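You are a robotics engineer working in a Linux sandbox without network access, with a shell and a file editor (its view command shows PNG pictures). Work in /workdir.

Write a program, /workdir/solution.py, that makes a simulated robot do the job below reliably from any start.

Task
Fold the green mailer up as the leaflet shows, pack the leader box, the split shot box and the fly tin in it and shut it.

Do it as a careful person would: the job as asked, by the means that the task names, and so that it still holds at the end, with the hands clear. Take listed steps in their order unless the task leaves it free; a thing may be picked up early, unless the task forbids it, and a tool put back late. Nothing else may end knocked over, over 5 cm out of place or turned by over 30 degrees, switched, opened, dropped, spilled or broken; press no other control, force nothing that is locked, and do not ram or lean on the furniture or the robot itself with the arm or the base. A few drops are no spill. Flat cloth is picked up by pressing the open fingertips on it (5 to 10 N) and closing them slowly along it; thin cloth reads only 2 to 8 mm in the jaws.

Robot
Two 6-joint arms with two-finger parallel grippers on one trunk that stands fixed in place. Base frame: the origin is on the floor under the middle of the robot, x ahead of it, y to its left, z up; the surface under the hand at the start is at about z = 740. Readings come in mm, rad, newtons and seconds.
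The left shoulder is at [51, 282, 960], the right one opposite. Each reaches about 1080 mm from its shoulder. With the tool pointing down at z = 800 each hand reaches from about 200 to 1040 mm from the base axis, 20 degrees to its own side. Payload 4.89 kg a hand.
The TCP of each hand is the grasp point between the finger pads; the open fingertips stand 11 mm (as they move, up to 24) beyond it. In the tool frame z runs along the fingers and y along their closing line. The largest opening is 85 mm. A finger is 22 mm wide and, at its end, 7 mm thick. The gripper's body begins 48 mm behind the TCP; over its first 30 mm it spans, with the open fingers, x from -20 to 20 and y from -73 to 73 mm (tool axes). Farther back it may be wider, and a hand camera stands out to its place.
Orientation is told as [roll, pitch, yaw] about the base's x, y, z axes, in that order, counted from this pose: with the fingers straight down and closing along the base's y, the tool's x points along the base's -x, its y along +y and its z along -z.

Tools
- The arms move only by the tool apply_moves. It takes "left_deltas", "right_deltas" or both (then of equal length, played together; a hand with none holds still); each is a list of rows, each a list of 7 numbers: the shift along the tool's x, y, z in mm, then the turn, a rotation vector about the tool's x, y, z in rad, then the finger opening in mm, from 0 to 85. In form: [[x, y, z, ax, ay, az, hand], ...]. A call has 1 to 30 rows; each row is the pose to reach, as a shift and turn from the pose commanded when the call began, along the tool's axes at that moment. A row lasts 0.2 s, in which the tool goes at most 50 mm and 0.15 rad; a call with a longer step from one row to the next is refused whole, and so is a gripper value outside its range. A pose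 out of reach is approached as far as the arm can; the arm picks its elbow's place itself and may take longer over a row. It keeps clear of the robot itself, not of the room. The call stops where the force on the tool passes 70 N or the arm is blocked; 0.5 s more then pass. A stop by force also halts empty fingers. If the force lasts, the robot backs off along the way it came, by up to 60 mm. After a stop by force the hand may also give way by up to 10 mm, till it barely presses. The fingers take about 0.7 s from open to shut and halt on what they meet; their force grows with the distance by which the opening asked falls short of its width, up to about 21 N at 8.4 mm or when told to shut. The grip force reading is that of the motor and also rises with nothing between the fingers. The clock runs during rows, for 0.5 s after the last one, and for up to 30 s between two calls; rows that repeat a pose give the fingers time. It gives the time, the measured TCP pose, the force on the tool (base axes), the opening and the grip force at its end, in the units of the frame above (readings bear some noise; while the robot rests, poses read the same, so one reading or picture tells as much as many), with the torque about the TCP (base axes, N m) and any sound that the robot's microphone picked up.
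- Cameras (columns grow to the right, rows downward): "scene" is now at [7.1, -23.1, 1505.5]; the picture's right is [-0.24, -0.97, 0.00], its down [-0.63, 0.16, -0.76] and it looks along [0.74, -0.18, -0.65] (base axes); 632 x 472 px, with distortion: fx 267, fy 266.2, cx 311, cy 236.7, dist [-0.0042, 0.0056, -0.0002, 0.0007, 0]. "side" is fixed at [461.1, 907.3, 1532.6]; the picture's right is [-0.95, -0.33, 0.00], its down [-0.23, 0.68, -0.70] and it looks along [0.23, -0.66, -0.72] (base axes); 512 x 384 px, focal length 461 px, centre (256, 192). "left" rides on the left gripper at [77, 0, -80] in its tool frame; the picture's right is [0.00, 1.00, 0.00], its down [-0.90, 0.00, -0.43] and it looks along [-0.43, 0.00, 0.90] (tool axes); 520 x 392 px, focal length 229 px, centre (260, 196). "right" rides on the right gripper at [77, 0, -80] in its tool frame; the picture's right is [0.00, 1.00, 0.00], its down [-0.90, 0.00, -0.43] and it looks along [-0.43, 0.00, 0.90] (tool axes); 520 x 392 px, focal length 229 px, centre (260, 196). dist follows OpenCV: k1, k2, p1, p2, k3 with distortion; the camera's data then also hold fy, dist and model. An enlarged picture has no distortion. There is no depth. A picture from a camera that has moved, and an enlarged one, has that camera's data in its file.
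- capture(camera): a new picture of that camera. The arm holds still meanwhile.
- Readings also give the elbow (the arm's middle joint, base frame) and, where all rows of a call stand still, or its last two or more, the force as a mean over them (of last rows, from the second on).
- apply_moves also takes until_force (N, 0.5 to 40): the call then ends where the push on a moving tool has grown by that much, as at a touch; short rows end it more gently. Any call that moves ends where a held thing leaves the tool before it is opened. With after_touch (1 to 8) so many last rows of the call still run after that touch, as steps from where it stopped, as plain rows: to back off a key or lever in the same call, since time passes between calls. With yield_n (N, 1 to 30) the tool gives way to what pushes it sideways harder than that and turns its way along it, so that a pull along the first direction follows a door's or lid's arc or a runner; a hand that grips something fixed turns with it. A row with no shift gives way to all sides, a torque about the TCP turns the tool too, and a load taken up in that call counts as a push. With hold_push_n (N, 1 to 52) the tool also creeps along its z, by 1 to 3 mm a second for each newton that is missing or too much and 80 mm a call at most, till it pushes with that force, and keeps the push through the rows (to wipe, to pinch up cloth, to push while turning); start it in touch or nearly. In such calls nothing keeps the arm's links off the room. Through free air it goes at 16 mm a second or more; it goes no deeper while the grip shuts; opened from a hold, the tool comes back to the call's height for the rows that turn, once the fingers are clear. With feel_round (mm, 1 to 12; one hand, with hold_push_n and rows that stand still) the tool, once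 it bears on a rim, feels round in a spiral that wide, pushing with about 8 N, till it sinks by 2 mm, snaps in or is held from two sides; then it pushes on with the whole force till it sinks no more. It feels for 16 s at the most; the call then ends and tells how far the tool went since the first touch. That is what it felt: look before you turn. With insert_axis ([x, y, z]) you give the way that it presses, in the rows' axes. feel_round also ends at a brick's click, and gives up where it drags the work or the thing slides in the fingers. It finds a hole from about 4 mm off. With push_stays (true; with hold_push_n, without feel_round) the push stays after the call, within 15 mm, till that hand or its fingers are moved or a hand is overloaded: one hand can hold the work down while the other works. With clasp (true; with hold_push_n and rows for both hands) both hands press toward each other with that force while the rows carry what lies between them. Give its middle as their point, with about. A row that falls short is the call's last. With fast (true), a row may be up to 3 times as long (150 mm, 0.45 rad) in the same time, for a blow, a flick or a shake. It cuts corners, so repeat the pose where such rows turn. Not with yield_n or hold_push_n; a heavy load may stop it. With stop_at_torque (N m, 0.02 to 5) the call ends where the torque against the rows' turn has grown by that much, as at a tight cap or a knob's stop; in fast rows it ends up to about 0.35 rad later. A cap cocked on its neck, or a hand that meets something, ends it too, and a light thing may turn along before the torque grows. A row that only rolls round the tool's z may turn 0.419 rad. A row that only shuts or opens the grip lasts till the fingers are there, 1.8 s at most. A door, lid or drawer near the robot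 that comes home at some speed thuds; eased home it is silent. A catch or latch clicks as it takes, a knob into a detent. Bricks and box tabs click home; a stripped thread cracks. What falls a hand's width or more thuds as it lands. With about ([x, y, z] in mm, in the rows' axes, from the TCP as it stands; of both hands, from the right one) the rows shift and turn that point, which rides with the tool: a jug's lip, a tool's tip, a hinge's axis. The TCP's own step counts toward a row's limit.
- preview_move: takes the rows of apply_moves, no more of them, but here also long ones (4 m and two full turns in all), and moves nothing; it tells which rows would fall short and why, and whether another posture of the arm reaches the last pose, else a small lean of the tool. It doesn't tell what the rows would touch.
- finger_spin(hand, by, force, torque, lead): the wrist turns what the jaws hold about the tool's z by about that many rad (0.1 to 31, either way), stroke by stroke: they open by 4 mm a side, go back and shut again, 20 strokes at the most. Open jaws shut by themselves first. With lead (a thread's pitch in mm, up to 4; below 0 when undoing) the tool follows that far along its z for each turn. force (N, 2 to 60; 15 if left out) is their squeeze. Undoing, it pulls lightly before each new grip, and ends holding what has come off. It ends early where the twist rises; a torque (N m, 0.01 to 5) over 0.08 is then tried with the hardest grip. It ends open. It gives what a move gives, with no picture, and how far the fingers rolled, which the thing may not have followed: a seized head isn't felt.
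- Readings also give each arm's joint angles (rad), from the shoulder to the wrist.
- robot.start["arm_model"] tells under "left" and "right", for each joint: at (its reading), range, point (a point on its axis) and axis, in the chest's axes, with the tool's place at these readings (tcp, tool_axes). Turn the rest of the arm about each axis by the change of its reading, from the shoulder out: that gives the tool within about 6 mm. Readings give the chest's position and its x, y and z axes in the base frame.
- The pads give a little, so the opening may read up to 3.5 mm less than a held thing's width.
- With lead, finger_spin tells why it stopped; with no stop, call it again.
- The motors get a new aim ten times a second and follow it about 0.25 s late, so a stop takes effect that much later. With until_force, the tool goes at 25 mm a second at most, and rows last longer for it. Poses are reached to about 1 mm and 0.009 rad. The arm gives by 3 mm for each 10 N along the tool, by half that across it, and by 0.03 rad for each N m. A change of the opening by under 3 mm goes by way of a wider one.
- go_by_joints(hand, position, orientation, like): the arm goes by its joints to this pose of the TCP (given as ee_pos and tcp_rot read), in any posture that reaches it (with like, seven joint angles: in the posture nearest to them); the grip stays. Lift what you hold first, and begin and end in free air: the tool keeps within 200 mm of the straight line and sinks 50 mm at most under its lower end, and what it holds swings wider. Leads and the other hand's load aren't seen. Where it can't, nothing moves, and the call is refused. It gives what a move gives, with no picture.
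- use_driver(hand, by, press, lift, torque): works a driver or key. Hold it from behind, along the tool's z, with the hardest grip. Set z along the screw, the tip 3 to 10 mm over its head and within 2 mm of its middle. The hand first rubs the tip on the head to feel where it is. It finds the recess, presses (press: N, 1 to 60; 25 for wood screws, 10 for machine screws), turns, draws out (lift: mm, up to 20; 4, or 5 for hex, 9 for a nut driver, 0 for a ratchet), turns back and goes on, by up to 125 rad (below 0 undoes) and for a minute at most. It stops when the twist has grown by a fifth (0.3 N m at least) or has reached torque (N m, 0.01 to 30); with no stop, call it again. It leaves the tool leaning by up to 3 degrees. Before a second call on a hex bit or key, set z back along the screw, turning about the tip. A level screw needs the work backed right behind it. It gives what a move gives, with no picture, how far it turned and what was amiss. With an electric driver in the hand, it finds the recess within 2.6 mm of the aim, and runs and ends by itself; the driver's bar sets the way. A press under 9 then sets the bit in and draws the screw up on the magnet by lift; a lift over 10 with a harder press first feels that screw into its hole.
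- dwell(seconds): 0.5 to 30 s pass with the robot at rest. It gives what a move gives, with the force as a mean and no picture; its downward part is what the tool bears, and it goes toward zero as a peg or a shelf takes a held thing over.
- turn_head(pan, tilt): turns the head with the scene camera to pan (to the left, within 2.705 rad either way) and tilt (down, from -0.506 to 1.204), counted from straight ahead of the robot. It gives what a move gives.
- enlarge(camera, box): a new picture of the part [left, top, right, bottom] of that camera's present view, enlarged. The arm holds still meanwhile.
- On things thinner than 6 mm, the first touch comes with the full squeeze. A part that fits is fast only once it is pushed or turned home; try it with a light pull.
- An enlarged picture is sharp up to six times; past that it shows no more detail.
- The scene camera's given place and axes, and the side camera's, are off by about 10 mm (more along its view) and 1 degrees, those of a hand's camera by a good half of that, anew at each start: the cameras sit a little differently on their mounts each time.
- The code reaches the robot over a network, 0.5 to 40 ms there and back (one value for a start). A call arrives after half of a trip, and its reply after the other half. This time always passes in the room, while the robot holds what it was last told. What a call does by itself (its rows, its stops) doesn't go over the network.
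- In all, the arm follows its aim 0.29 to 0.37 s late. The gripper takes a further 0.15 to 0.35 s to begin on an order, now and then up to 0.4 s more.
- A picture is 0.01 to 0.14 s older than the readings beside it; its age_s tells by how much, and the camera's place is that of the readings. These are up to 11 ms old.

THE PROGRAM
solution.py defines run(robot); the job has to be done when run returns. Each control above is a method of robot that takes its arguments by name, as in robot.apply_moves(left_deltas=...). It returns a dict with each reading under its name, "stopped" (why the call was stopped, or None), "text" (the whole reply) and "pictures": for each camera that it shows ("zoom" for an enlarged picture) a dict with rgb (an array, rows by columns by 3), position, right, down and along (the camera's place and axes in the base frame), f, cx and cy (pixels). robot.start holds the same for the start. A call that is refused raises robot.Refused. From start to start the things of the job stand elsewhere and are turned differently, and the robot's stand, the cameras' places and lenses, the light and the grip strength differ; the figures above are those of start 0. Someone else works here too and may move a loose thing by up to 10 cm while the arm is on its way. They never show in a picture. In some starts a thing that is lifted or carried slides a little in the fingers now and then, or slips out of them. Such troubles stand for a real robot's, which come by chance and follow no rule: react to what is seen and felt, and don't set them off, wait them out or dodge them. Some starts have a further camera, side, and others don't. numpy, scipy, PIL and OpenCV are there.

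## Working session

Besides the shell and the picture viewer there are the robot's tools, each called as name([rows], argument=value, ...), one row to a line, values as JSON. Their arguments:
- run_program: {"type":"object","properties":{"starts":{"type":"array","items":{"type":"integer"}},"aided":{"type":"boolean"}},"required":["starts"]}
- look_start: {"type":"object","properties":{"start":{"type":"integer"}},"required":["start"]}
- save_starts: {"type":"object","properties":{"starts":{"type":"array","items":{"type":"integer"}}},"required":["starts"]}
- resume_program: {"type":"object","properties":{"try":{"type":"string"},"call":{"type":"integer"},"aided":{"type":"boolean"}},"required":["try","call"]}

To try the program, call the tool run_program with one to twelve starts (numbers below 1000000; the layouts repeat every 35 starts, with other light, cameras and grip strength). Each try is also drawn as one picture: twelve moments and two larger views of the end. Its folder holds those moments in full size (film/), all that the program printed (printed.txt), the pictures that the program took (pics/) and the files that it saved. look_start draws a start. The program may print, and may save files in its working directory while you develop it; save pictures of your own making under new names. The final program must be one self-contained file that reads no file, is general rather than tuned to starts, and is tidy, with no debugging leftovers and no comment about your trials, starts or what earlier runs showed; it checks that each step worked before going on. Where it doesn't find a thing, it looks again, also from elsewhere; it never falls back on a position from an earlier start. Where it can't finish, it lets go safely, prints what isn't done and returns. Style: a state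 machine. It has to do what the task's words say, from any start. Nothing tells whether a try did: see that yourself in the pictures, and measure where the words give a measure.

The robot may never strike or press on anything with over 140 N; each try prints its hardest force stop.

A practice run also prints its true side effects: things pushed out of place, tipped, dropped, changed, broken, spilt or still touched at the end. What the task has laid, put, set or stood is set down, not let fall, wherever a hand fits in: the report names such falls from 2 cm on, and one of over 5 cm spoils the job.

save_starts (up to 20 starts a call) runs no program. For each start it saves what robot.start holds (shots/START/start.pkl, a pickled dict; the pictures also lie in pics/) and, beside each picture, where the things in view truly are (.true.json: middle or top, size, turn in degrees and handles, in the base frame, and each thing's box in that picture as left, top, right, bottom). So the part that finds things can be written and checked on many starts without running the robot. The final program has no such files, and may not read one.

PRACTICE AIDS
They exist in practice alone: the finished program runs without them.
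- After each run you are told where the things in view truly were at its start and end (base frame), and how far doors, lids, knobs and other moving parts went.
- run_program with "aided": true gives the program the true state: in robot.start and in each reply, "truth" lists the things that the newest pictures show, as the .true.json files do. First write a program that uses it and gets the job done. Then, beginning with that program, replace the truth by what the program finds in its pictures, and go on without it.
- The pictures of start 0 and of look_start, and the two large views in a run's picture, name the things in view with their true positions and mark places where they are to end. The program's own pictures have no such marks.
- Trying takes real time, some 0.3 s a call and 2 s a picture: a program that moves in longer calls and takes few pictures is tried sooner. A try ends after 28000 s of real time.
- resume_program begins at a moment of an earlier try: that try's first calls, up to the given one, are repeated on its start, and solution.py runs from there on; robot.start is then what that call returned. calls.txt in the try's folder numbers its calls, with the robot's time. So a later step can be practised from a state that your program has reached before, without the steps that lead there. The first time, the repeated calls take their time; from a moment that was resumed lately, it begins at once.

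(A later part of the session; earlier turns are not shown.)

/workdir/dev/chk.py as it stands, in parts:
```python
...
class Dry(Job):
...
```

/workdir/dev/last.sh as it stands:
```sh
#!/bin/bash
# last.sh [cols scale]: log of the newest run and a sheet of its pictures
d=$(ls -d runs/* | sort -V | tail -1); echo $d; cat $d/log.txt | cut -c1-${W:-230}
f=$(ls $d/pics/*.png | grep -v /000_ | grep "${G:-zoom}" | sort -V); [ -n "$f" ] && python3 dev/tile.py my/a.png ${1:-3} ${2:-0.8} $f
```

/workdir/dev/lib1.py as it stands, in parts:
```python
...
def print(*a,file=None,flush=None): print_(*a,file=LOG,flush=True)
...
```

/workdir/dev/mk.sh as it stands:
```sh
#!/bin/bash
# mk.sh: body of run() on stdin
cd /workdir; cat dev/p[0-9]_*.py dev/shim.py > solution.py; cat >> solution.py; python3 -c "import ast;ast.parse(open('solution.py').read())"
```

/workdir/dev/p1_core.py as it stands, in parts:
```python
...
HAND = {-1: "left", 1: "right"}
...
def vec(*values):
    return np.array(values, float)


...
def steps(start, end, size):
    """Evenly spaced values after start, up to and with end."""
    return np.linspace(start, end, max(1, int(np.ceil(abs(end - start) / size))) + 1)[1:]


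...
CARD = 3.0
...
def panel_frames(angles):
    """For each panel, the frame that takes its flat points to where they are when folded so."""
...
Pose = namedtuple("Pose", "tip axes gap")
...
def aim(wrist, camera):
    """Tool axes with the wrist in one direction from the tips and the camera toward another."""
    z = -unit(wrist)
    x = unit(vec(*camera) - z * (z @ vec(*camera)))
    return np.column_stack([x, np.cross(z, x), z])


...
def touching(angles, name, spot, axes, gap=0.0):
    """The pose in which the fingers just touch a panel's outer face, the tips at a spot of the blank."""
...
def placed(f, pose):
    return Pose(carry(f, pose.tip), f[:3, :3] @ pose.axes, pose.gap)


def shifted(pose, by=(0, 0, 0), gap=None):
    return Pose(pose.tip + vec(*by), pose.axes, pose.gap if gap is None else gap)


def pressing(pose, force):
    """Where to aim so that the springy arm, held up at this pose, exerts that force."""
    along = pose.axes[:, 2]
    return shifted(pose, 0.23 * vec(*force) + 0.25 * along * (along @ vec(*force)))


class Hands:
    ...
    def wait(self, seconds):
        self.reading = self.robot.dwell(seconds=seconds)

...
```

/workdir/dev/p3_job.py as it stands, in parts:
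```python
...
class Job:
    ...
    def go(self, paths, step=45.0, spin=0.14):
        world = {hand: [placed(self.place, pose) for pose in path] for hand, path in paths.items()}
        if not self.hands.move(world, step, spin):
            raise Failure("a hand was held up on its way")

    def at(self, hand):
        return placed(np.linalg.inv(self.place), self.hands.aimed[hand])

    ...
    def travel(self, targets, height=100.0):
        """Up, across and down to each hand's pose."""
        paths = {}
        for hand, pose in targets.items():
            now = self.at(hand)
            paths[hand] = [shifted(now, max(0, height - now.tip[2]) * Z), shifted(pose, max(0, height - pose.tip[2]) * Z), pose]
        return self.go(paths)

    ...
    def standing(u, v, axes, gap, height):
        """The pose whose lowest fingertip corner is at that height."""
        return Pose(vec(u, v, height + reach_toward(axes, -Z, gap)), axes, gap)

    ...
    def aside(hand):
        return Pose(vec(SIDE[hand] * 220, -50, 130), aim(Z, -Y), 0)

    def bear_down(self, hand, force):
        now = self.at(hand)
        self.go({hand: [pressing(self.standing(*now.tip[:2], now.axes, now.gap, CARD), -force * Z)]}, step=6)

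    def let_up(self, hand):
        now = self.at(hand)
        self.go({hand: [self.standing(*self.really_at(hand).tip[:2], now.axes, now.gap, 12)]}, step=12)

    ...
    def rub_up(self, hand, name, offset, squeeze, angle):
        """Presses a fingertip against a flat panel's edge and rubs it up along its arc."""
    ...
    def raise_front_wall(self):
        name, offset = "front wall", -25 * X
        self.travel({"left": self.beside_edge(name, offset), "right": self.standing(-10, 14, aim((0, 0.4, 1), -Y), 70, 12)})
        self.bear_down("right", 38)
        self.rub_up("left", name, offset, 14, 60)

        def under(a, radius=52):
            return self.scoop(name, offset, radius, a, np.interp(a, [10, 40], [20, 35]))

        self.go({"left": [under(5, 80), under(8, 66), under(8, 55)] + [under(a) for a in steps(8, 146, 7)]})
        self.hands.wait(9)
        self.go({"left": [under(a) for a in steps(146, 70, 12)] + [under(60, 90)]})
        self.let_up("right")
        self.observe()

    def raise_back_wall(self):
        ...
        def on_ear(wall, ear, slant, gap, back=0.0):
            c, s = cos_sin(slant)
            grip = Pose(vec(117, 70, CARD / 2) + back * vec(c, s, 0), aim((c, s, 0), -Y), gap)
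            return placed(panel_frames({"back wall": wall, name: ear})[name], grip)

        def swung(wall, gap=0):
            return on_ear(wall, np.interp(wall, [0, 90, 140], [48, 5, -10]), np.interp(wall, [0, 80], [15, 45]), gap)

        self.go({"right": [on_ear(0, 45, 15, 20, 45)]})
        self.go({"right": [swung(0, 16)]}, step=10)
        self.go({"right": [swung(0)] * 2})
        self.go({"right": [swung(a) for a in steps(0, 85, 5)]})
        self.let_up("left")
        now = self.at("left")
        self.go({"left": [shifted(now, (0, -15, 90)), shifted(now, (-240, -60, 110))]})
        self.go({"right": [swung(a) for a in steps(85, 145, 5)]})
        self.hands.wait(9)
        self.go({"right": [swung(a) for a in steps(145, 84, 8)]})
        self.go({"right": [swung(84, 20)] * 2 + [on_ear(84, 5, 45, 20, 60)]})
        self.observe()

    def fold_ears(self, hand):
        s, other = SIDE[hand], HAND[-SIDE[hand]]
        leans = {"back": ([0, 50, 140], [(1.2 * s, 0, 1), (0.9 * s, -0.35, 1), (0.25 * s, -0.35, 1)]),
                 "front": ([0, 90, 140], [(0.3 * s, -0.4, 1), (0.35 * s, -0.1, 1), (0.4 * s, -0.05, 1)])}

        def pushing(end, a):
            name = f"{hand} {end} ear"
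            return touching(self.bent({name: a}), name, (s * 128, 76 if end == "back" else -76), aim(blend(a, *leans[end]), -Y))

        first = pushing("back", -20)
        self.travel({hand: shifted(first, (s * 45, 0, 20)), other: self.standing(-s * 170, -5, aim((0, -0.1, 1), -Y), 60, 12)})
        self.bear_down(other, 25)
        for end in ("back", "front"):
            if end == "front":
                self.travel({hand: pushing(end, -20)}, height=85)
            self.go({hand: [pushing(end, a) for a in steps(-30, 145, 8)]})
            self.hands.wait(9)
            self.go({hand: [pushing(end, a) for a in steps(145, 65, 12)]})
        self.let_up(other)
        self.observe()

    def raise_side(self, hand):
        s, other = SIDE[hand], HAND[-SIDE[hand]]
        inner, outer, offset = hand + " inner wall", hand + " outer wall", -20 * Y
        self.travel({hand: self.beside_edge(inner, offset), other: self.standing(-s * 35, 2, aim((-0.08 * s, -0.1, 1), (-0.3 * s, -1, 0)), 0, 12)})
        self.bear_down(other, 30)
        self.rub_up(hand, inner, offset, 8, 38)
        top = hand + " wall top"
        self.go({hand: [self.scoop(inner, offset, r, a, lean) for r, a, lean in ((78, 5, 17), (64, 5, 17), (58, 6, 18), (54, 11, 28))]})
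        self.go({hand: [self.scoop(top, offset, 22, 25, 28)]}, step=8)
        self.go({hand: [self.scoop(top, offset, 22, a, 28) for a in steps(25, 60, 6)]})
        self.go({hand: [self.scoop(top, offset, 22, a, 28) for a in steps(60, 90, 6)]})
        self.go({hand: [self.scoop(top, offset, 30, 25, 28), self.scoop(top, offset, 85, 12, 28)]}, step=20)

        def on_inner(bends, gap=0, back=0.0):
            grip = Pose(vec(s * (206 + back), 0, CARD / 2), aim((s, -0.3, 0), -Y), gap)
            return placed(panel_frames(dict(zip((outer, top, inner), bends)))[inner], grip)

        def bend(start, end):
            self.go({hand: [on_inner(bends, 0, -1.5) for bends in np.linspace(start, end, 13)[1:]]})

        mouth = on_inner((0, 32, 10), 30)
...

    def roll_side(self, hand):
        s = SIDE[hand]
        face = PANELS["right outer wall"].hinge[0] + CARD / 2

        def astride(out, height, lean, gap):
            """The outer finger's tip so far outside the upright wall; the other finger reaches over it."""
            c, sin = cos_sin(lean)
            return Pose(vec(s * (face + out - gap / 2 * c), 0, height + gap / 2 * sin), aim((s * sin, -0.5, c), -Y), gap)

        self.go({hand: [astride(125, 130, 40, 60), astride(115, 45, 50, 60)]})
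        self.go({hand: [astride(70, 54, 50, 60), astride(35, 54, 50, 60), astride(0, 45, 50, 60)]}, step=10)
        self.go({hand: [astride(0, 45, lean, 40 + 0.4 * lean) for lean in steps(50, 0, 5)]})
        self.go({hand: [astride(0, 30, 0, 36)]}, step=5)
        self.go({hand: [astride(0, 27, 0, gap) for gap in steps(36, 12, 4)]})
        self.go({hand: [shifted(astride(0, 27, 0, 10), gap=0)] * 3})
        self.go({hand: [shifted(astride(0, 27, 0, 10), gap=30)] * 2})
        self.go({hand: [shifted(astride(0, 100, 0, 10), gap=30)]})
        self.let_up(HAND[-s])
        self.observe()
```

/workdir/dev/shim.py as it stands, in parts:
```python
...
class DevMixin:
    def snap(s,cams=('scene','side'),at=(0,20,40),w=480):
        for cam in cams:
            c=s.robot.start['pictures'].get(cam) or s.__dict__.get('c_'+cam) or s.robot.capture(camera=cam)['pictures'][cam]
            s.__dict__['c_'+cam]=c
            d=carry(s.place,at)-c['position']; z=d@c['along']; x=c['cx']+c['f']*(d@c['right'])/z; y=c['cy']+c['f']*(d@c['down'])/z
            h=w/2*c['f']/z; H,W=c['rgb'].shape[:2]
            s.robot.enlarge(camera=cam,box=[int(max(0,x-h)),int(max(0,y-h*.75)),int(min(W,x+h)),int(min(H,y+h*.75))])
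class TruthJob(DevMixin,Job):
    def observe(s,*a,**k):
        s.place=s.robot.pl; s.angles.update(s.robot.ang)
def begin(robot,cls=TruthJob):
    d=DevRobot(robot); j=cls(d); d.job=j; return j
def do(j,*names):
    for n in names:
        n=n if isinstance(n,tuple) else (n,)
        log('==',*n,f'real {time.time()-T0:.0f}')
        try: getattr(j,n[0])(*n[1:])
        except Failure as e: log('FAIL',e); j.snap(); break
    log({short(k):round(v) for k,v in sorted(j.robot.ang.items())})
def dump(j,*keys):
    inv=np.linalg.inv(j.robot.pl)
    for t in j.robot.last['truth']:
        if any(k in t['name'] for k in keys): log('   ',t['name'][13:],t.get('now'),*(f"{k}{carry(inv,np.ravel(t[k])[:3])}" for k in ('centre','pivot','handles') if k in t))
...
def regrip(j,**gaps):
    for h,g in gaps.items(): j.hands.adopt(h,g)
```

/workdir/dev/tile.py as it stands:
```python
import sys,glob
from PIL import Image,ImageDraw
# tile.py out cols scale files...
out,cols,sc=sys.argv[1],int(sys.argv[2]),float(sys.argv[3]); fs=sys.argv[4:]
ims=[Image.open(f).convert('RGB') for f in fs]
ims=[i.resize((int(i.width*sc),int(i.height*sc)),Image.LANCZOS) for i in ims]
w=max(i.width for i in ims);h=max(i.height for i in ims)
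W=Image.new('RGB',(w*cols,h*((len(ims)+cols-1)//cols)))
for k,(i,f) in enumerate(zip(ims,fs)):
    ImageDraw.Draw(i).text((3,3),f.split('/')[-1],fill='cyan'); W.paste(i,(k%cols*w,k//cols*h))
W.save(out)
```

resume_program(try="014_start16", call=52, aided=true)

```text
start 16: the program ran to its end; ended at 193 s after 14 calls; force stops 1, the hardest at 70 N; side effects: order box is still touched; picture: runs/021_start16/film.png
truly, at the start (base frame, mm): green mailer middle [701.0, -79.0, 741.0], turned -95.0 degrees; leader box middle [863.0, -352.0, 748.0], turned 107.0 degrees; green mailer inside top [705.0, -79.0, 743.0], turned -95.0 degrees; split shot box middle [573.0, -371.0, 748.0], turned -164.0 degrees; fly tin middle [615.0, 174.0, 749.0], turned -50.0 degrees; green mailer right inner wall middle [682.0, -277.0, 741.0], turned to -0.0 degrees (shut 90.0, open 0.0); green mailer right wall top middle [685.0, -243.0, 741.0], turned to -0.0 degrees (shut 90.0, open 0.0); green mailer right outer wall middle [688.0, -208.0, 741.0], turned to -0.0 degrees (shut 90.0, open 0.0); green mailer right front ear middle [608.0, -188.0, 741.0], turned to -0.0 degrees (shut 90.0, open 0.0); green mailer left inner wall middle [720.0, 119.0, 741.0], turned to -0.0 degrees (shut 90.0, open 0.0); green mailer left front ear middle [631.0, 46.0, 741.0], turned to -0.0 degrees (shut 90.0, open 0.0); green mailer left wall top middle [716.0, 85.0, 741.0], turned to -0.0 degrees (shut 90.0, open 0.0); green mailer left outer wall middle [713.0, 51.0, 741.0], turned to -0.0 degrees (shut 90.0, open 0.0); green mailer right back ear middle [771.0, -203.0, 741.0], turned to 0.0 degrees (shut 90.0, open 0.0); green mailer left back ear middle [793.0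, 31.0, 741.0], turned to 0.0 degrees (shut 90.0, open 0.0); green mailer front wall middle [618.0, -71.0, 741.0], turned to 0.0 degrees (shut 90.0, open 0.0)
truly, at the end (base frame, mm): green mailer middle [720.0, -26.0, 741.0], turned -97.0 degrees; leader box middle [863.0, -352.0, 748.0], turned 107.0 degrees; green mailer inside top [724.0, -27.0, 743.0], turned -97.0 degrees; split shot box middle [573.0, -371.0, 748.0], turned -164.0 degrees; fly tin middle [615.0, 174.0, 749.0], turned -50.0 degrees; green mailer front wall middle [661.0, -18.0, 772.0], turned to 76.0 degrees (shut 90.0, open 0.0); green mailer back wall middle [779.0, -34.0, 772.0], turned to 74.9 degrees (shut 90.0, open 0.0); green mailer right inner wall middle [694.0, -223.0, 745.0], turned to 5.1 degrees (shut 90.0, open 0.0); green mailer right front ear middle [671.0, -117.0, 776.0], turned to 86.6 degrees (shut 90.0, open 0.0); green mailer right wall top middle [698.0, -190.0, 742.0], turned to 0.3 degrees (shut 90.0, open 0.0); green mailer right back ear middle [744.0, -129.0, 776.0], turned to 79.6 degrees (shut 90.0, open 0.0); green mailer left front ear middle [696.0, 74.0, 776.0], turned to 86.0 degrees (shut 90.0, open 0.0); green mailer left back ear middle [770.0, 66.0, 776.0], turned to 83.7 degrees (shut 90.0, open 0.0); green mailer lid middle [800.0, -37.0, 851.0], turned to -0.2 degrees (shut 90.0, open 0.0); green mailer right outer wall middle [703.0, -155.0, 742.0], turned to 0.3 degrees (shut 90.0, open 0.0); green mailer left outer wall middle [736.0, 103.0, 742.0], turned to 0.2 degrees (shut 90.0, open 0.0)
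truly, parts that move: green mailer right inner wall turns from 90 (shut) to 0 (open) degrees: -0 at the start, -0.1 to 21.1 on the way, 5.1 at the end; green mailer right wall top turns from 90 (shut) to 0 (open) degrees: -0 at the start, -0.7 to 14.6 on the way, 0.3 at the end; green mailer right outer wall turns from 90 (shut) to 0 (open) degrees: -0 at the start, -0.1 to 0.3 on the way, 0.3 at the end; green mailer right front ear turns from 90 (shut) to 0 (open) degrees: -0 at the start, -0 to 87 on the way, 86.6 at the end; green mailer left inner wall turns from 90 (shut) to 0 (open) degrees: -0 at the start, -0.1 to -0 on the way, -0.1 at the end; green mailer left front ear turns from 90 (shut) to 0 (open) degrees: -0 at the start, -0 to 86.6 on the way, 86 at the end; green mailer left wall top turns from 90 (shut) to 0 (open) degrees: -0 at the start, -0 to 0.1 on the way, 0.1 at the end; green mailer left outer wall turns from 90 (shut) to 0 (open) degrees: -0 at the start, -0 to 0.5 on the way, 0.2 at the end
```

```bash
cd /workdir; dev/last.sh 2 0.8 | tail -n +5
```

```text
 3 t180 fL(-1,-6,25) R(240,-21,0.4)g0 fR(7,-1,1) | 
 4 t183 fL(0,-7,25) R(233,-20,29.1)g0 fR(10,0,2) | M=(707,-75,-96,0) riw=14 rwt=13
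 5 t184 fL(-2,-6,26) R(229,-20,37.8)g0 fR(7,-0,2) | riw=21 rwt=15
 6 t186 fL(-0,-4,25) R(252,-20,23.8)g0 | riw=5 rwt=-1
 7 t188 fL(-5,-3,25) R(235,-19,5.9)g0 fR(13,1,2) | M=(708,-73,-96,0) lfe=86 riw=8 rwt=0
 8 t190 fL(-9,1,24) R(199,-18,5.9)g0 fR(21,-1,3) | B=75 M=(717,-38,-97,0) rbe=80
 9 t192 fL(-11,0,25) R(192,-19,17.7)g0 fR(25,-2,8) | M=(717,-35,-97,0) riw=16 rwt=3
 10 t193 fL(-0,-1,3) R(189,-18,20.2)g0 | M=(720,-26,-97,0) riw=5 rwt=0 stopped in row 4 (left hand): the force on the tool passed its limit at 70 N (the readings are from after the stop)
FAIL a hand was held up on its way
{'B': 75, 'F': 76, 'lbe': 84, 'lfe': 86, 'liw': 0, 'llw': 0, 'low': 0, 'lwt': 0, 'lid': 0, 'rbe': 80, 'rfe': 87, 'riw': 5, 'rlw': 0, 'row': 0, 'rwt': 0}
```

```bash
cd /workdir
dev/mk.sh <<'E'
def run(robot):
    j=begin(robot); j.observe(); regrip(j,left=0,right=0)
    s=1
    p=j.at('right'); u=p.tip[0]
    j.go({'left':[shifted(j.at('left'),100*Z)]})
    q=Pose(vec(u,0,34),aim((0,-1,1),-Y),16)
    j.go({'right':[shifted(p,gap=16)]*2+[q]})
    j.go({'right':[shifted(q,gap=6.5)]*2})
    A=aim((-0.36,-0.05,1),-Y)
    top=Pose(vec(u-4,16,70),A,0)
    j.go({'left':[shifted(top,(-60,0,30)),shifted(top,(0,0,15))]})
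    j.snap(('scene',),(60,0,60),300)
    for f in (0,10,20,30,40): j.go({'left':[pressing(top,-f*Z)]*2},step=6)
    dump(j,'right')
    j.go({'right':[shifted(q,gap=0)]*2})
    j.hands.wait(5)
    j.go({'right':[shifted(q,gap=30)]*2})
    j.go({'left':[shifted(top,(0,0,15)),shifted(top,(-150,0,50))]})
    j.go({'right':[shifted(q,(0,-30,70),gap=30),shifted(q,(90,-30,80),gap=30)]})
    j.snap(('scene',),(60,0,30),200)
E
```

```text
(no output)
```

resume_program(try="017_start16", call=75, aided=true)

```text
start 16: the program ran to its end; ended at 251 s after 17 calls; force stops 0; side effects: order box right inner is still touched; picture: runs/022_start16/film.png
truly, at the start (base frame, mm): green mailer middle [701.0, -79.0, 741.0], turned -95.0 degrees; leader box middle [863.0, -352.0, 748.0], turned 107.0 degrees; green mailer inside top [705.0, -79.0, 743.0], turned -95.0 degrees; split shot box middle [573.0, -371.0, 748.0], turned -164.0 degrees; fly tin middle [615.0, 174.0, 749.0], turned -50.0 degrees; green mailer right inner wall middle [682.0, -277.0, 741.0], turned to -0.0 degrees (shut 90.0, open 0.0); green mailer right wall top middle [685.0, -243.0, 741.0], turned to -0.0 degrees (shut 90.0, open 0.0); green mailer right outer wall middle [688.0, -208.0, 741.0], turned to -0.0 degrees (shut 90.0, open 0.0); green mailer right front ear middle [608.0, -188.0, 741.0], turned to -0.0 degrees (shut 90.0, open 0.0); green mailer left inner wall middle [720.0, 119.0, 741.0], turned to -0.0 degrees (shut 90.0, open 0.0); green mailer left front ear middle [631.0, 46.0, 741.0], turned to -0.0 degrees (shut 90.0, open 0.0); green mailer left wall top middle [716.0, 85.0, 741.0], turned to -0.0 degrees (shut 90.0, open 0.0); green mailer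 left outer wall middle [713.0, 51.0, 741.0], turned to -0.0 degrees (shut 90.0, open 0.0); green mailer right back ear middle [771.0, -203.0, 741.0], turned to 0.0 degrees (shut 90.0, open 0.0); green mailer left back ear middle [793.0, 31.0, 741.0], turned to 0.0 degrees (shut 90.0, open 0.0); green mailer front wall middle [618.0, -71.0, 741.0], turned to 0.0 degrees (shut 90.0, open 0.0)
truly, at the end (base frame, mm): green mailer middle [626.0, -144.0, 783.0], turned -99.0 degrees; leader box middle [863.0, -352.0, 748.0], turned 107.0 degrees; green mailer inside top [630.0, -144.0, 781.0], turned -99.0 degrees; split shot box middle [573.0, -371.0, 748.0], turned -164.0 degrees; fly tin middle [615.0, 174.0, 749.0], turned -50.0 degrees; green mailer right front ear middle [618.0, -240.0, 831.0], turned to 86.9 degrees (shut 90.0, open 0.0); green mailer right inner wall middle [663.0, -246.0, 821.0], turned to 76.9 degrees (shut 90.0, open 0.0); green mailer right wall top middle [654.0, -276.0, 818.0], turned to 36.0 degrees (shut 90.0, open 0.0); green mailer right outer wall middle [631.0, -259.0, 799.0], turned to 63.3 degrees (shut 90.0, open 0.0); green mailer left front ear middle [648.0, -50.0, 832.0], turned to 86.2 degrees (shut 90.0, open 0.0); green mailer left back ear middle [693.0, -56.0, 773.0], turned to 83.9 degrees (shut 90.0, open 0.0); green mailer left lid wing middle [779.0, -57.0, 778.0], turned to 0.0 degrees (shut 90.0, open 0.0); green mailer left wall top middle [653.0, 19.0, 785.0], turned to 1.3 degrees (shut 90.0, open 0.0); green mailer left outer wall middle [647.0, -15.0, 784.0], turned to 1.0 degrees (shut 90.0, open 0.0); green mailer front wall middle [617.0, -143.0, 847.0], turned to 79.3 degrees (shut 90.0, open 0.0); green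 mailer left inner wall middle [660.0, 52.0, 786.0], turned to 1.1 degrees (shut 90.0, open 0.0)
truly, parts that move: green mailer right inner wall turns from 90 (shut) to 0 (open) degrees: -0 at the start, -0 to 123.3 on the way, 76.9 at the end; green mailer right wall top turns from 90 (shut) to 0 (open) degrees: -0 at the start, -0 to 63.2 on the way, 36 at the end; green mailer right outer wall turns from 90 (shut) to 0 (open) degrees: -0 at the start, -0 to 90.4 on the way, 63.3 at the end; green mailer right front ear turns from 90 (shut) to 0 (open) degrees: -0 at the start, -0 to 90 on the way, 86.9 at the end; green mailer left inner wall turns from 90 (shut) to 0 (open) degrees: -0 at the start, -0 to 1.1 on the way, 1.1 at the end; green mailer left front ear turns from 90 (shut) to 0 (open) degrees: -0 at the start, -0 to 86.6 on the way, 86.2 at the end; green mailer left wall top turns from 90 (shut) to 0 (open) degrees: -0 at the start, -0 to 1.3 on the way, 1.3 at the end; green mailer left outer wall turns from 90 (shut) to 0 (open) degrees: -0 at the start, -0 to 1 on the way, 1 at the end
```

```bash
cd /workdir; dev/last.sh 2 0.9
```

```text
runs/022_start16
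 1 t224 L(-35,1,89.7)g0 fR(2,-0,3) | B=76 F=76 M=(707,-76,-96,0) lbe=84 lfe=87 rfe=90 riw=123 row=90 rwt=56
 2 t227 R(95,-1,32.7)g18 | F=77 M=(706,-80,-95,1) lfe=86 riw=121 rwt=46
 3 t229 R(94,-0,32.3)g11 | B=77 M=(706,-76,-95,1) riw=123 rwt=53
 4 t231 L(88,15,70.2)g0 | rwt=54
 7 t232 L(87,18,60.2)g0 fL(-4,-0,6) fR(2,2,-1) | M=(707,-78,-95,0) rwt=51
 8 t233 L(89,18,60.1)g0 fL(-7,-4,16) fR(5,1,-5) | M=(707,-79,-95,1) rwt=52
 9 t234 L(89,18,60.0)g0 fL(-8,-4,24) fR(8,2,-5) | B=78 F=78
 10 t235 L(90,18,59.8)g0 fL(-10,-6,30) fR(8,2,-5) | M=(708,-79,-95,1) rwt=53
 11 t236 L(90,18,59.6)g0 fL(-14,-8,39) fR(10,4,-5) | M=(708,-79,-96,2) riw=122 rwt=54
    right inner wall 122.5 centre[91.1 -0.1 38. ] pivot[94.   0.2 68. ] handles[89.1 -0.3 15. ]
    right front ear 89.9 centre[ 95.6 -35.9  36. ] pivot[ 95.7 -58.   33. ] handles[ 95.8 -17.8  35. ]
    right outer wall 90.4 centre[98.1 -0.5 33. ] pivot[98.   0.5  1. ]
    right wall top 54.3 centre[96.   0.3 66. ] pivot[99.1 -0.4 64. ]
    right lid wing -0.0 centre[112.8  75.3 111. ] pivot[ 89.7  75.1 110. ] handles[135.7  77.6 120. ]
 12 t238 fL(-13,-8,38) R(99,0,31.5)g9 fR(10,4,-5) | M=(709,-79,-96,2) riw=123 rwt=56
 13 t243 fL(-14,-6,37) fR(13,4,-4) | B=79 F=79 M=(710,-79,-96,2) riw=121 rwt=59
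 14 t247 fL(-2,-2,34) R(95,-0,32.6)g30 | M=(710,-80,-96,4) rfe=89 riw=111 rwt=63
 15 t249 L(-59,15,105.4)g0 | B=80 F=80 M=(709,-85,-97,0) riw=102 row=89 rwt=52
 16 t251 R(186,-29,111.0)g30 | F=79 M=(626,-144,-99,54) liw=1 low=1 lwt=1 rfe=87 riw=77 row=63 rwt=36
```

View /workdir/my/a.png

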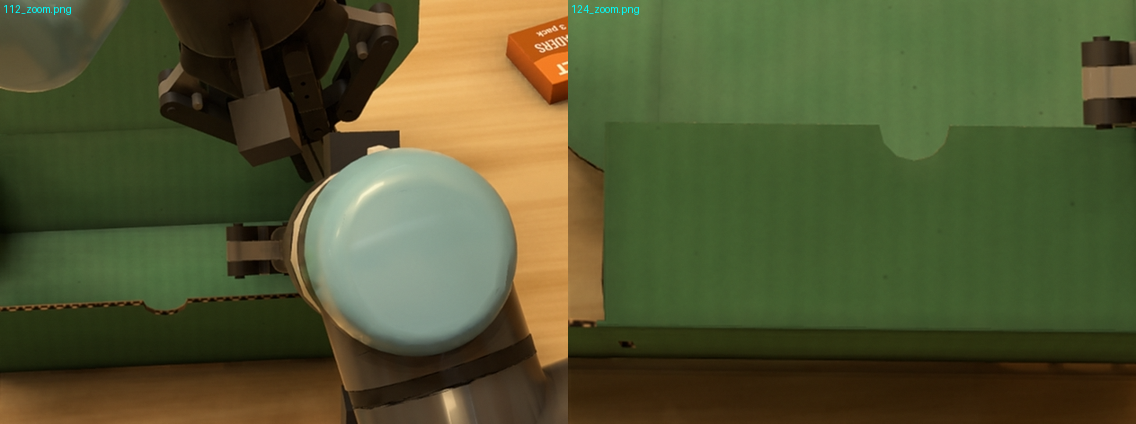

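```bash
cd /workdir
python3 - <<'E'
s=open('dev/p3_job.py').read()
s=s.replace("np.interp(a, [10, 40], [20, 35]))","np.interp(a, [10, 40, 130, 165], [20, 35, 35, 25]))").replace("steps(8, 146, 7)","steps(8, 168, 7)").replace("steps(146, 70, 12)","steps(168, 70, 12)").replace("self.standing(-10, 14, aim((0, 0.4, 1)","self.standing(-10, 20, aim((0, 0.5, 1)")
s=s.replace("vec(117, 70, CARD / 2)","vec(117, 78, CARD / 2)").replace("[0, 90, 140], [48, 5, -10]","[0, 90, 140, 165], [48, 5, -10, -25]").replace("steps(85, 145, 5)","steps(85, 165, 5)").replace("[swung(a) for a in steps(145, 84, 8)]","[swung(a) for a in steps(165, 90, 8)]").replace("[swung(84, 20)] * 2 + [on_ear(84, 5, 45, 20, 60)]","[swung(90, 20)] * 2 + [on_ear(90, 5, 45, 20, 60)]")
a=s.index("        self.rub_up(hand, inner"); b=s.index("        def on_inner(")
s=s[:a]+"        self.rub_up(hand, inner, offset, 9, 70)\n\n"+s[b:]
a=s.index("        def on_inner("); b=s.index("    def roll_side")
s=s[:a]+'''        def raised(wall, gap=0, back=0.0):
            grip = Pose(vec(s * (206 + back - min(wall / 20, 2)), 0, CARD / 2), aim((s, -0.3, 0), -Y), gap)
            return placed(panel_frames({outer: wall, inner: np.interp(wall, [0, 90], [45, 4])})[inner], grip)

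        mouth = shifted(raised(0, 30), (s * 7, 0, -8))
        self.go({hand: [shifted(self.at(hand), 25 * Z), shifted(mouth, (s * 45, 0, 28))]})
        self.go({hand: [mouth]}, step=12)
        self.go({hand: [raised(0, gap) for gap in (20, 8, 0, 0)]})
        self.go({hand: [raised(a) for a in steps(0, 91, 6)]})
        self.hands.wait(2)
        self.go({hand: [raised(a) for a in steps(91, 48, 10)]})
        self.go({hand: [raised(48, 30)] * 2 + [raised(48, 30, 40)]})
        self.observe()

'''+s[b:]
a=s.index("        self.go({hand: [shifted(astride(0, 27, 0, 10), gap=0)] * 3})"); 
s=s[:a]+'''        self.go({hand: [shifted(astride(0, 27, 0, 10), gap=0)] * 3})
        for z in (20, 13, 6):
            self.go({hand: [shifted(astride(0, z, 0, 10), gap=0)]}, step=3)
        self.hands.wait(6)
        self.go({hand: [shifted(astride(0, 22, 0, 10), gap=0)]}, step=6)
        self.go({hand: [shifted(astride(0, 22, 0, 10), gap=30)] * 2})
        self.go({hand: [shifted(astride(0, 100, 0, 10), gap=30)]})
        self.let_up(HAND[-s])
        self.observe()
'''
open('dev/p3_job.py','w').write(s)
E
dev/mk.sh <<'E'
def run(robot):
    j=begin(robot); j.observe()
    do(j,'raise_front_wall','raise_back_wall',('fold_ears','right'),('fold_ears','left'),('raise_side','right'),('roll_side','right'),('snap',('scene',),(60,0,30),250))
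E
```

```text
(no output)
```

run_program(starts=[16], aided=true)

```text
start 16: the program ran to its end; ended at 119 s after 40 calls; force stops 1, the hardest at 70 N; side effects: order box left side is still touched; order box left inner is still touched; order box right front ear is still touched; picture: runs/023_start16/film.png
truly, at the start (base frame, mm): green mailer middle [701.0, -79.0, 741.0], turned -95.0 degrees; leader box middle [863.0, -352.0, 748.0], turned 107.0 degrees; green mailer inside top [705.0, -79.0, 743.0], turned -95.0 degrees; split shot box middle [573.0, -371.0, 748.0], turned -164.0 degrees; fly tin middle [615.0, 174.0, 749.0], turned -50.0 degrees; green mailer right inner wall middle [682.0, -277.0, 741.0], turned to -0.0 degrees (shut 90.0, open 0.0); green mailer right wall top middle [685.0, -243.0, 741.0], turned to -0.0 degrees (shut 90.0, open 0.0); green mailer right outer wall middle [688.0, -208.0, 741.0], turned to -0.0 degrees (shut 90.0, open 0.0); green mailer right front ear middle [608.0, -188.0, 741.0], turned to -0.0 degrees (shut 90.0, open 0.0); green mailer left inner wall middle [720.0, 119.0, 741.0], turned to -0.0 degrees (shut 90.0, open 0.0); green mailer left front ear middle [631.0, 46.0, 741.0], turned to -0.0 degrees (shut 90.0, open 0.0); green mailer left wall top middle [716.0, 85.0, 741.0], turned to -0.0 degrees (shut 90.0, open 0.0); green mailer left outer wall middle [713.0, 51.0, 741.0], turned to -0.0 degrees (shut 90.0, open 0.0); green mailer right back ear middle [771.0, -203.0, 741.0], turned to 0.0 degrees (shut 90.0, open 0.0); green mailer left back ear middle [793.0, 31.0, 741.0], turned to 0.0 degrees (shut 90.0, open 0.0); green mailer front wall middle [618.0,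 -71.0, 741.0], turned to 0.0 degrees (shut 90.0, open 0.0)
truly, at the end (base frame, mm): green mailer middle [758.0, -54.0, 741.0], turned -74.0 degrees; leader box middle [863.0, -352.0, 748.0], turned 107.0 degrees; green mailer inside top [761.0, -53.0, 743.0], turned -74.0 degrees; split shot box middle [573.0, -371.0, 748.0], turned -164.0 degrees; fly tin middle [615.0, 174.0, 749.0], turned -50.0 degrees; green mailer left wall top middle [712.0, 104.0, 741.0], turned to -0.1 degrees (shut 90.0, open 0.0); green mailer left outer wall middle [721.0, 71.0, 741.0], turned to -0.0 degrees (shut 90.0, open 0.0); green mailer right front ear middle [710.0, -166.0, 769.0], turned to -90.8 degrees (shut 90.0, open 0.0); green mailer left inner wall middle [702.0, 137.0, 741.0], turned to 0.1 degrees (shut 90.0, open 0.0); green mailer left front ear middle [660.0, 35.0, 770.0], turned to -37.8 degrees (shut 90.0, open 0.0); green mailer left back ear middle [784.0, 75.0, 770.0], turned to -16.1 degrees (shut 90.0, open 0.0); green mailer front wall middle [705.0, -69.0, 773.0], turned to 83.4 degrees (shut 90.0, open 0.0); green mailer right outer wall middle [794.0, -179.0, 742.0], turned to 0.3 degrees (shut 90.0, open 0.0); green mailer left lid wing middle [791.0, 70.0, 853.0], turned to -0.0 degrees (shut 90.0, open 0.0); green mailer right wall top middle [804.0, -212.0, 742.0], turned to 1.0 degrees (shut 90.0, open 0.0); green mailer right back ear middle [817.0, -139.0, 774.0], turned to 80.4 degrees (shut 90.0, open 0.0)
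truly, parts that move: green mailer right inner wall turns from 90 (shut) to 0 (open) degrees: -0 at the start, -0 to 2.3 on the way, 1.1 at the end; green mailer right wall top turns from 90 (shut) to 0 (open) degrees: -0 at the start, -0 to 2.6 on the way, 1 at the end; green mailer right outer wall turns from 90 (shut) to 0 (open) degrees: -0 at the start, -0 to 10.7 on the way, 0.3 at the end; green mailer right front ear turns from 90 (shut) to 0 (open) degrees: -0 at the start, -91 to -0 on the way, -90.8 at the end; green mailer left inner wall turns from 90 (shut) to 0 (open) degrees: -0 at the start, -0 to 0.2 on the way, 0.1 at the end; green mailer left front ear turns from 90 (shut) to 0 (open) degrees: -0 at the start, -69.2 to -0 on the way, -37.8 at the end; green mailer left wall top turns from 90 (shut) to 0 (open) degrees: -0 at the start, -0.1 to 0.5 on the way, -0.1 at the end; green mailer left outer wall turns from 90 (shut) to 0 (open) degrees: -0 at the start, -0.8 to 0.6 on the way, -0 at the end
```

```bash
cd /workdir; dev/last.sh 2 0.8 | grep -v '| *$'
```

```text
runs/023_start16
== raise_front_wall real 0
 1 t3 L(-24,-132,7.4)g0 R(-10,21,16.3)g70 | M=(701,-79,-95,0)
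 4 t8 L(-25,-124,1.2)g0 fL(-2,-16,4) fR(-0,2,30) | M=(701,-79,-96,0)
 5 t11 L(-25,-117,28.6)g0 fL(-3,-19,3) fR(-0,6,29) | F=26 M=(703,-79,-95,0)
 6 t13 L(-25,-95,53.8)g0 fL(-3,-10,7) fR(0,6,29) | F=57
 7 t14 L(-23,-138,27.9)g0 fR(1,6,30) | F=24
 8 t20 L(-24,-15,22.5)g0 fL(-3,-15,22) fR(0,7,28) | F=151 lfe=-38 rfe=-38
 9 t30 fL(-1,-7,14) fR(1,6,30) | F=158 lfe=-69 rfe=-69
 10 t33 L(-24,-108,73.8)g0 fR(2,4,29) | F=94 lfe=-38 rfe=-38
 11 t34 R(-9,20,12.6)g70 | M=(702,-79,-95,0) stopped in row 3 (right hand): HELD
== raise_back_wall real 45
 15 t44 L(0,14,6.6)g72 fL(-3,-6,26) | M=(702,-79,-96,0)
 16 t45 fL(-5,-4,26) R(153,78,0.8)g0 fR(14,3,1) | M=(703,-79,-95,0)
 17 t48 fL(-5,-6,26) R(147,78,23.1)g0 fR(9,4,3) | rbe=29
 18 t50 fL(-4,-5,26) R(130,78,41.7)g0 fR(5,-2,8) | rbe=60
 19 t52 fL(-3,-6,27) R(165,77,23.5)g0 | rbe=26
 20 t56 fL(-5,-6,27) R(154,78,44.4)g0 | rbe=41
 23 t62 fL(-3,-4,26) R(110,77,18.4)g3 | rbe=48
 24 t66 fL(-4,-4,27) R(118,53,26.2)g3 fR(7,5,-9) | B=85 rbe=9
 25 t68 L(1,14,15.6)g73 | B=82 M=(701,-76,-94,2) low=1 rbe=8 stopped in row 3 (left hand): HELD
 26 t68 L(-0,14,15.2)g71 | M=(701,-77,-94,2)
 27 t71 L(-242,-44,129.3)g71 | M=(701,-76,-94,2)
 28 t75 R(117,29,25.8)g10 fR(6,5,22) | B=146 M=(699,-75,-97,6) rbe=-18 row=5
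 29 t84 fR(2,3,17) | B=149 M=(697,-74,-97,11) lid=-7 rbe=-28 rfe=-36 row=11
 30 t88 R(117,49,27.1)g3 | B=91 M=(696,-77,-92,8) lid=0 low=0 rbe=8 rfe=-38 riw=2 row=3 rwt=3
 31 t90 R(161,45,70.0)g20 | M=(696,-79,-92,0) rbe=5 riw=1 row=0 rwt=1
== fold_ears right real 139
 32 t94 L(-172,-7,13.2)g60 R(166,78,49.8)g0 | lbe=-16
 33 t96 L(-169,-5,3.3)g62 fL(-1,-9,24) | M=(697,-80,-92,0)
 34 t102 fL(-2,-7,24) R(74,18,20.9)g0 | B=85 rbe=136
 35 t111 fL(-2,-6,24) | B=84
 36 t113 fL(-3,-8,23) R(118,32,24.7)g0 | rbe=80
 37 t115 fL(-2,-3,20) R(124,-77,49.6)g0 fR(18,-25,61) | low=-1 rfe=-22 row=1
 38 t119 fL(-1,-1,5) R(101,-7,36.3)g0 fR(-0,-1,2) | F=83 M=(758,-54,-74,0) low=0 rfe=-91 row=0 stopped in row 19 (right hand): the force on the tool passed its limit at 70 N (the readings are from after the stop)
FAIL a hand was held up on its way
{'B': 84, 'F': 83, 'lbe': -16, 'lfe': -38, 'liw': 0, 'llw': 0, 'low': 0, 'lwt': 0, 'lid': 0, 'rbe': 80, 'rfe': -91, 'riw': 1, 'rlw': 0, 'row': 0, 'rwt': 1}
```

```bash
cd /workdir
python3 - <<'E'
s=open('dev/p3_job.py').read()
s=s.replace("np.interp(a, [10, 40, 130, 165], [20, 35, 35, 25]))","np.interp(a, [10, 40], [20, 35]))").replace("steps(8, 168, 7)","steps(8, 152, 7)").replace("steps(168, 70, 12)","steps(152, 70, 12)")
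s=s.replace("vec(117, 78, CARD / 2)","vec(117, 72, CARD / 2)").replace("[0, 90, 140, 165], [48, 5, -10, -25]","[0, 90, 135, 150], [48, 5, -10, -22]").replace("steps(85, 165, 5)","steps(85, 150, 5)").replace("steps(165, 90, 8)","steps(150, 86, 8)").replace("[swung(90, 20)] * 2 + [on_ear(90, 5","[swung(86, 20)] * 2 + [on_ear(86, 5")
s=s.replace('''        self.let_up(other)
        self.observe()

    def raise_side''','''        self.let_up(other)
        self.observe()

    def straighten_walls(self):
        def on_front(a):
            return touching({"front wall": a}, "front wall", (-40, -104), aim((-0.2, -0.6, 1), -Y))

        def on_back(a):
            return touching({"back wall": a}, "left lid wing", (-126, 170), aim((-1.2, 0.1, 1), -Y))

        self.bear_down("right", 25)
        self.travel({"left": on_front(60)}, height=85)
        self.go({"left": [on_front(a) for a in steps(60, 95, 6)]})
        self.hands.wait(3)
        self.go({"left": [on_front(a) for a in steps(95, 70, 4)]})
        self.travel({"left": shifted(on_back(110), -60 * X)}, height=85)
        self.go({"left": [shifted(on_back(62), -60 * X), on_back(62)] + [on_back(a) for a in steps(62, 97, 4)]})
        self.hands.wait(3)
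        self.go({"left": [on_back(a) for a in steps(97, 75, 3)] + [shifted(on_back(75), -60 * X), self.aside("left")]})
        self.let_up("right")
        self.observe()

    def raise_side''')
open('dev/p3_job.py','w').write(s)
E
dev/mk.sh <<'E'
def run(robot):
    j=begin(robot); j.observe()
    do(j,'straighten_walls',('raise_side','right'),('roll_side','right'),('snap',('scene',),(60,0,30),250))
E
```

```text
(no output)
```

resume_program(try="014_start16", call=52, aided=true)

```text
start 16: the program ran to its end; ended at 268 s after 43 calls; force stops 0; side effects: order box right inner is still touched; picture: runs/024_start16/film.png
truly, at the start (base frame, mm): green mailer middle [701.0, -79.0, 741.0], turned -95.0 degrees; leader box middle [863.0, -352.0, 748.0], turned 107.0 degrees; green mailer inside top [705.0, -79.0, 743.0], turned -95.0 degrees; split shot box middle [573.0, -371.0, 748.0], turned -164.0 degrees; fly tin middle [615.0, 174.0, 749.0], turned -50.0 degrees; green mailer right inner wall middle [682.0, -277.0, 741.0], turned to -0.0 degrees (shut 90.0, open 0.0); green mailer right wall top middle [685.0, -243.0, 741.0], turned to -0.0 degrees (shut 90.0, open 0.0); green mailer right outer wall middle [688.0, -208.0, 741.0], turned to -0.0 degrees (shut 90.0, open 0.0); green mailer right front ear middle [608.0, -188.0, 741.0], turned to -0.0 degrees (shut 90.0, open 0.0); green mailer left inner wall middle [720.0, 119.0, 741.0], turned to -0.0 degrees (shut 90.0, open 0.0); green mailer left front ear middle [631.0, 46.0, 741.0], turned to -0.0 degrees (shut 90.0, open 0.0); green mailer left wall top middle [716.0, 85.0, 741.0], turned to -0.0 degrees (shut 90.0, open 0.0); green mailer left outer wall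 middle [713.0, 51.0, 741.0], turned to -0.0 degrees (shut 90.0, open 0.0); green mailer right back ear middle [771.0, -203.0, 741.0], turned to 0.0 degrees (shut 90.0, open 0.0); green mailer left back ear middle [793.0, 31.0, 741.0], turned to 0.0 degrees (shut 90.0, open 0.0); green mailer front wall middle [618.0, -71.0, 741.0], turned to 0.0 degrees (shut 90.0, open 0.0)
truly, at the end (base frame, mm): green mailer middle [710.0, -74.0, 741.0], turned -96.0 degrees; leader box middle [863.0, -352.0, 748.0], turned 107.0 degrees; green mailer inside top [714.0, -75.0, 743.0], turned -96.0 degrees; split shot box middle [573.0, -371.0, 748.0], turned -164.0 degrees; fly tin middle [615.0, 174.0, 749.0], turned -50.0 degrees; green mailer right inner wall middle [697.0, -194.0, 824.0], turned to 62.3 degrees (shut 90.0, open 0.0); green mailer front wall middle [655.0, -68.0, 772.0], turned to 81.7 degrees (shut 90.0, open 0.0); green mailer back wall middle [768.0, -81.0, 772.0], turned to 77.0 degrees (shut 90.0, open 0.0); green mailer left front ear middle [687.0, 25.0, 775.0], turned to 86.5 degrees (shut 90.0, open 0.0); green mailer left back ear middle [757.0, 18.0, 776.0], turned to 84.2 degrees (shut 90.0, open 0.0); green mailer right wall top middle [695.0, -210.0, 796.0], turned to 7.4 degrees (shut 90.0, open 0.0); green mailer right lid wing middle [774.0, -192.0, 852.0], turned to -0.0 degrees (shut 90.0, open 0.0); green mailer right front ear middle [666.0, -166.0, 775.0], turned to 87.0 degrees (shut 90.0, open 0.0); green mailer right outer wall middle [698.0, -190.0, 767.0], turned to 55.0 degrees (shut 90.0, open 0.0); green mailer right back ear middle [736.0, -177.0, 776.0], turned to 80.0 degrees (shut 90.0, open 0.0); green mailer left outer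 wall middle [724.0, 55.0, 742.0], turned to 0.3 degrees (shut 90.0, open 0.0)
truly, parts that move: green mailer right inner wall turns from 90 (shut) to 0 (open) degrees: -0 at the start, -14.2 to 101.3 on the way, 62.3 at the end; green mailer right wall top turns from 90 (shut) to 0 (open) degrees: -0 at the start, -2.8 to 20 on the way, 7.4 at the end; green mailer right outer wall turns from 90 (shut) to 0 (open) degrees: -0 at the start, -0.1 to 93.8 on the way, 55 at the end; green mailer right front ear turns from 90 (shut) to 0 (open) degrees: -0 at the start, -0 to 125.8 on the way, 87 at the end; green mailer left inner wall turns from 90 (shut) to 0 (open) degrees: -0 at the start, -0.1 to -0 on the way, -0.1 at the end; green mailer left front ear turns from 90 (shut) to 0 (open) degrees: -0 at the start, -0 to 86.6 on the way, 86.5 at the end; green mailer left wall top turns from 90 (shut) to 0 (open) degrees: -0 at the start, -0 to 0.1 on the way, 0.1 at the end; green mailer left outer wall turns from 90 (shut) to 0 (open) degrees: -0 at the start, -0 to 1.2 on the way, 0.3 at the end
```

```bash
cd /workdir; dev/last.sh 2 0.8 | grep -v '| *$'
```

```text
runs/024_start16
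== straighten_walls real 0
 1 t174 R(169,-5,3.1)g62 fR(0,-6,25) | F=76 M=(707,-76,-96,0) lbe=84 lfe=87 rbe=80 rfe=87
 3 t177 L(-38,-60,48.7)g0 fR(-0,-5,24) | B=76 F=93
 5 t183 L(-40,-81,43.9)g0 fR(-1,-5,25) | F=83
 7 t189 L(-124,50,120.3)g0 fR(-0,-6,25) | llw=8
 9 t196 L(-220,-51,128.9)g0 fR(-1,-5,24) | llw=2
 10 t198 R(169,-6,12.0)g60 |  stopped in row 2 (right hand): HELD
== raise_side right real 44
 12 t203 L(-33,1,15.5)g0 R(251,-21,9.6)g0 | B=83 lid=1
 16 t210 fL(-5,-5,24) R(233,-20,30.3)g0 fR(16,-4,5) | M=(708,-76,-96,0) riw=15 rwt=12
 17 t213 fL(-5,-5,26) R(201,-20,59.1)g0 fR(4,-2,6) | riw=60 rwt=10
 18 t215 fL(-6,-6,25) R(251,-19,27.3)g0 | riw=26 rwt=0
 21 t222 fL(-3,-3,25) R(193,1,29.2)g3 fR(-6,-0,0) | M=(708,-77,-96,0) riw=37 row=3 rwt=4
 22 t226 fL(-2,-5,26) R(95,0,108.2)g3 fR(3,2,-7) | B=80 F=82 M=(708,-78,-96,1) low=1 rbe=91 rfe=92 riw=7 row=91 rwt=-3
 24 t230 fL(-1,-2,25) R(155,-0,88.7)g3 fR(-5,0,-7) | M=(708,-78,-96,0) rbe=80 rfe=87 riw=20 row=52 rwt=-1
 25 t233 fL(-1,-1,25) R(171,3,126.3)g30 | llw=1 riw=19
== roll_side right real 123
 26 t234 fL(0,-2,24) R(195,1,68.6)g60 | riw=24 row=35 rwt=0
 27 t238 fL(1,0,23) R(83,0,77.9)g64 fR(5,1,23) | B=78 lfe=86 rbe=110 rfe=126 riw=-14 row=94 rwt=-2
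 28 t241 fL(0,-0,23) R(81,0,62.5)g52 fR(2,2,30) | rbe=89 rfe=89 riw=47 row=89 rwt=-3
 29 t243 fL(-0,-0,23) R(82,-0,51.1)g64 fR(5,2,36) | rbe=87 rfe=88 riw=60 row=83 rwt=4
 30 t245 fL(0,-1,24) R(97,-0,45.6)g66 fR(9,1,27) | rbe=83 rfe=87 riw=65 row=68 rwt=16
 31 t246 fL(-1,-1,24) R(98,-1,45.2)g66 fR(10,4,26) | row=67 rwt=17
 32 t248 fL(-2,-0,23) R(99,-0,40.1)g69 fR(12,2,28) | M=(708,-77,-96,0) rbe=82 riw=70 row=64 rwt=20
 33 t249 fL(-2,-2,25) R(98,-1,30.6)g75 fR(9,6,20) | riw=88 rwt=13
 34 t250 fL(-2,-2,25) R(98,-1,26.9)g77 fR(13,6,23) | rbe=81 riw=100 row=62 rwt=6
 35 t257 fL(-3,-2,24) fR(12,5,23) | riw=101 rwt=5
 36 t258 fL(-3,-3,26) R(95,-2,30.3)g76 fR(1,7,0) | rbe=82 riw=94 row=66
 37 t265 fL(-4,-3,25) R(97,-3,31.9)g73 fR(2,4,6) | M=(708,-77,-95,0) riw=88 row=64 rwt=10
 38 t266 fL(-1,1,2) R(94,-2,82.4)g38 fR(2,-1,3) | B=77 M=(710,-75,-96,0) low=0 rbe=80 riw=78 row=54 rwt=11 stopped in row 2 (right hand): HELD
 39 t267 R(93,-2,81.6)g30 | riw=84 row=52 stopped in row 1 (right hand): HELD
 40 t268 R(95,-0,99.2)g30 | M=(710,-74,-96,0) riw=62 row=55 rwt=8
 41 t268 L(-36,2,12.9)g0 | rwt=7
== snap ('scene',) (60, 0, 30) 250 real 173
{'B': 77, 'F': 82, 'lbe': 84, 'lfe': 86, 'liw': 0, 'llw': 1, 'low': 0, 'lwt': 0, 'lid': 1, 'rbe': 80, 'rfe': 87, 'riw': 62, 'rlw': 0, 'row': 55, 'rwt': 7}
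```

```bash
cd /workdir; python3 - <<'E'
s=open('dev/p3_job.py').read()
s=s.replace("[astride(125, 130, 40, 60), astride(115, 45, 50, 60)]","[astride(150, 125, 40, 60), astride(155, 32, 50, 60)]").replace("[astride(70, 54, 50, 60), astride(35","[astride(105, 38, 50, 60), astride(70, 50, 50, 60), astride(35")
s=s.replace("min(wall / 20, 2)","min(wall / 12, 4.5)")
s=s.replace("steps(-30, 145, 8)","steps(-40, 153, 8)").replace("steps(145, 65, 12)","steps(153, 65, 12)").replace('pushing("back", -20)','pushing("back", -35)').replace("pushing(end, -20)","pushing(end, -35)")
open('dev/p3_job.py','w').write(s)
E
cat > /tmp/t.py <<'E'
exec(open('/workdir/dev/chk.py').read())
A={'front wall':86,'back wall':86,'right front ear':-12,'right back ear':-8}
d=Dry(A); d.skip+=('left outer wall','left inner wall'); print('ears'); d.fold_ears('right')
E
python3 /tmp/t.py
dev/mk.sh <<'E'
def run(robot):
    j=begin(robot); j.observe()
    do(j,'raise_front_wall','raise_back_wall',('fold_ears','right'),('fold_ears','left'),'straighten_walls',('raise_side','right'),('roll_side','right'),('snap',('scene',),(60,0,30),250))
E
```

```text
ears
 go 3 {'r:right back ear/f': 0}
 go 6 {'r:right front ear/f': 0, 'r:right front ear/b': 4}
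 go 7 {'r:right front ear/f': 4, 'r:right front ear/b': 5}
```

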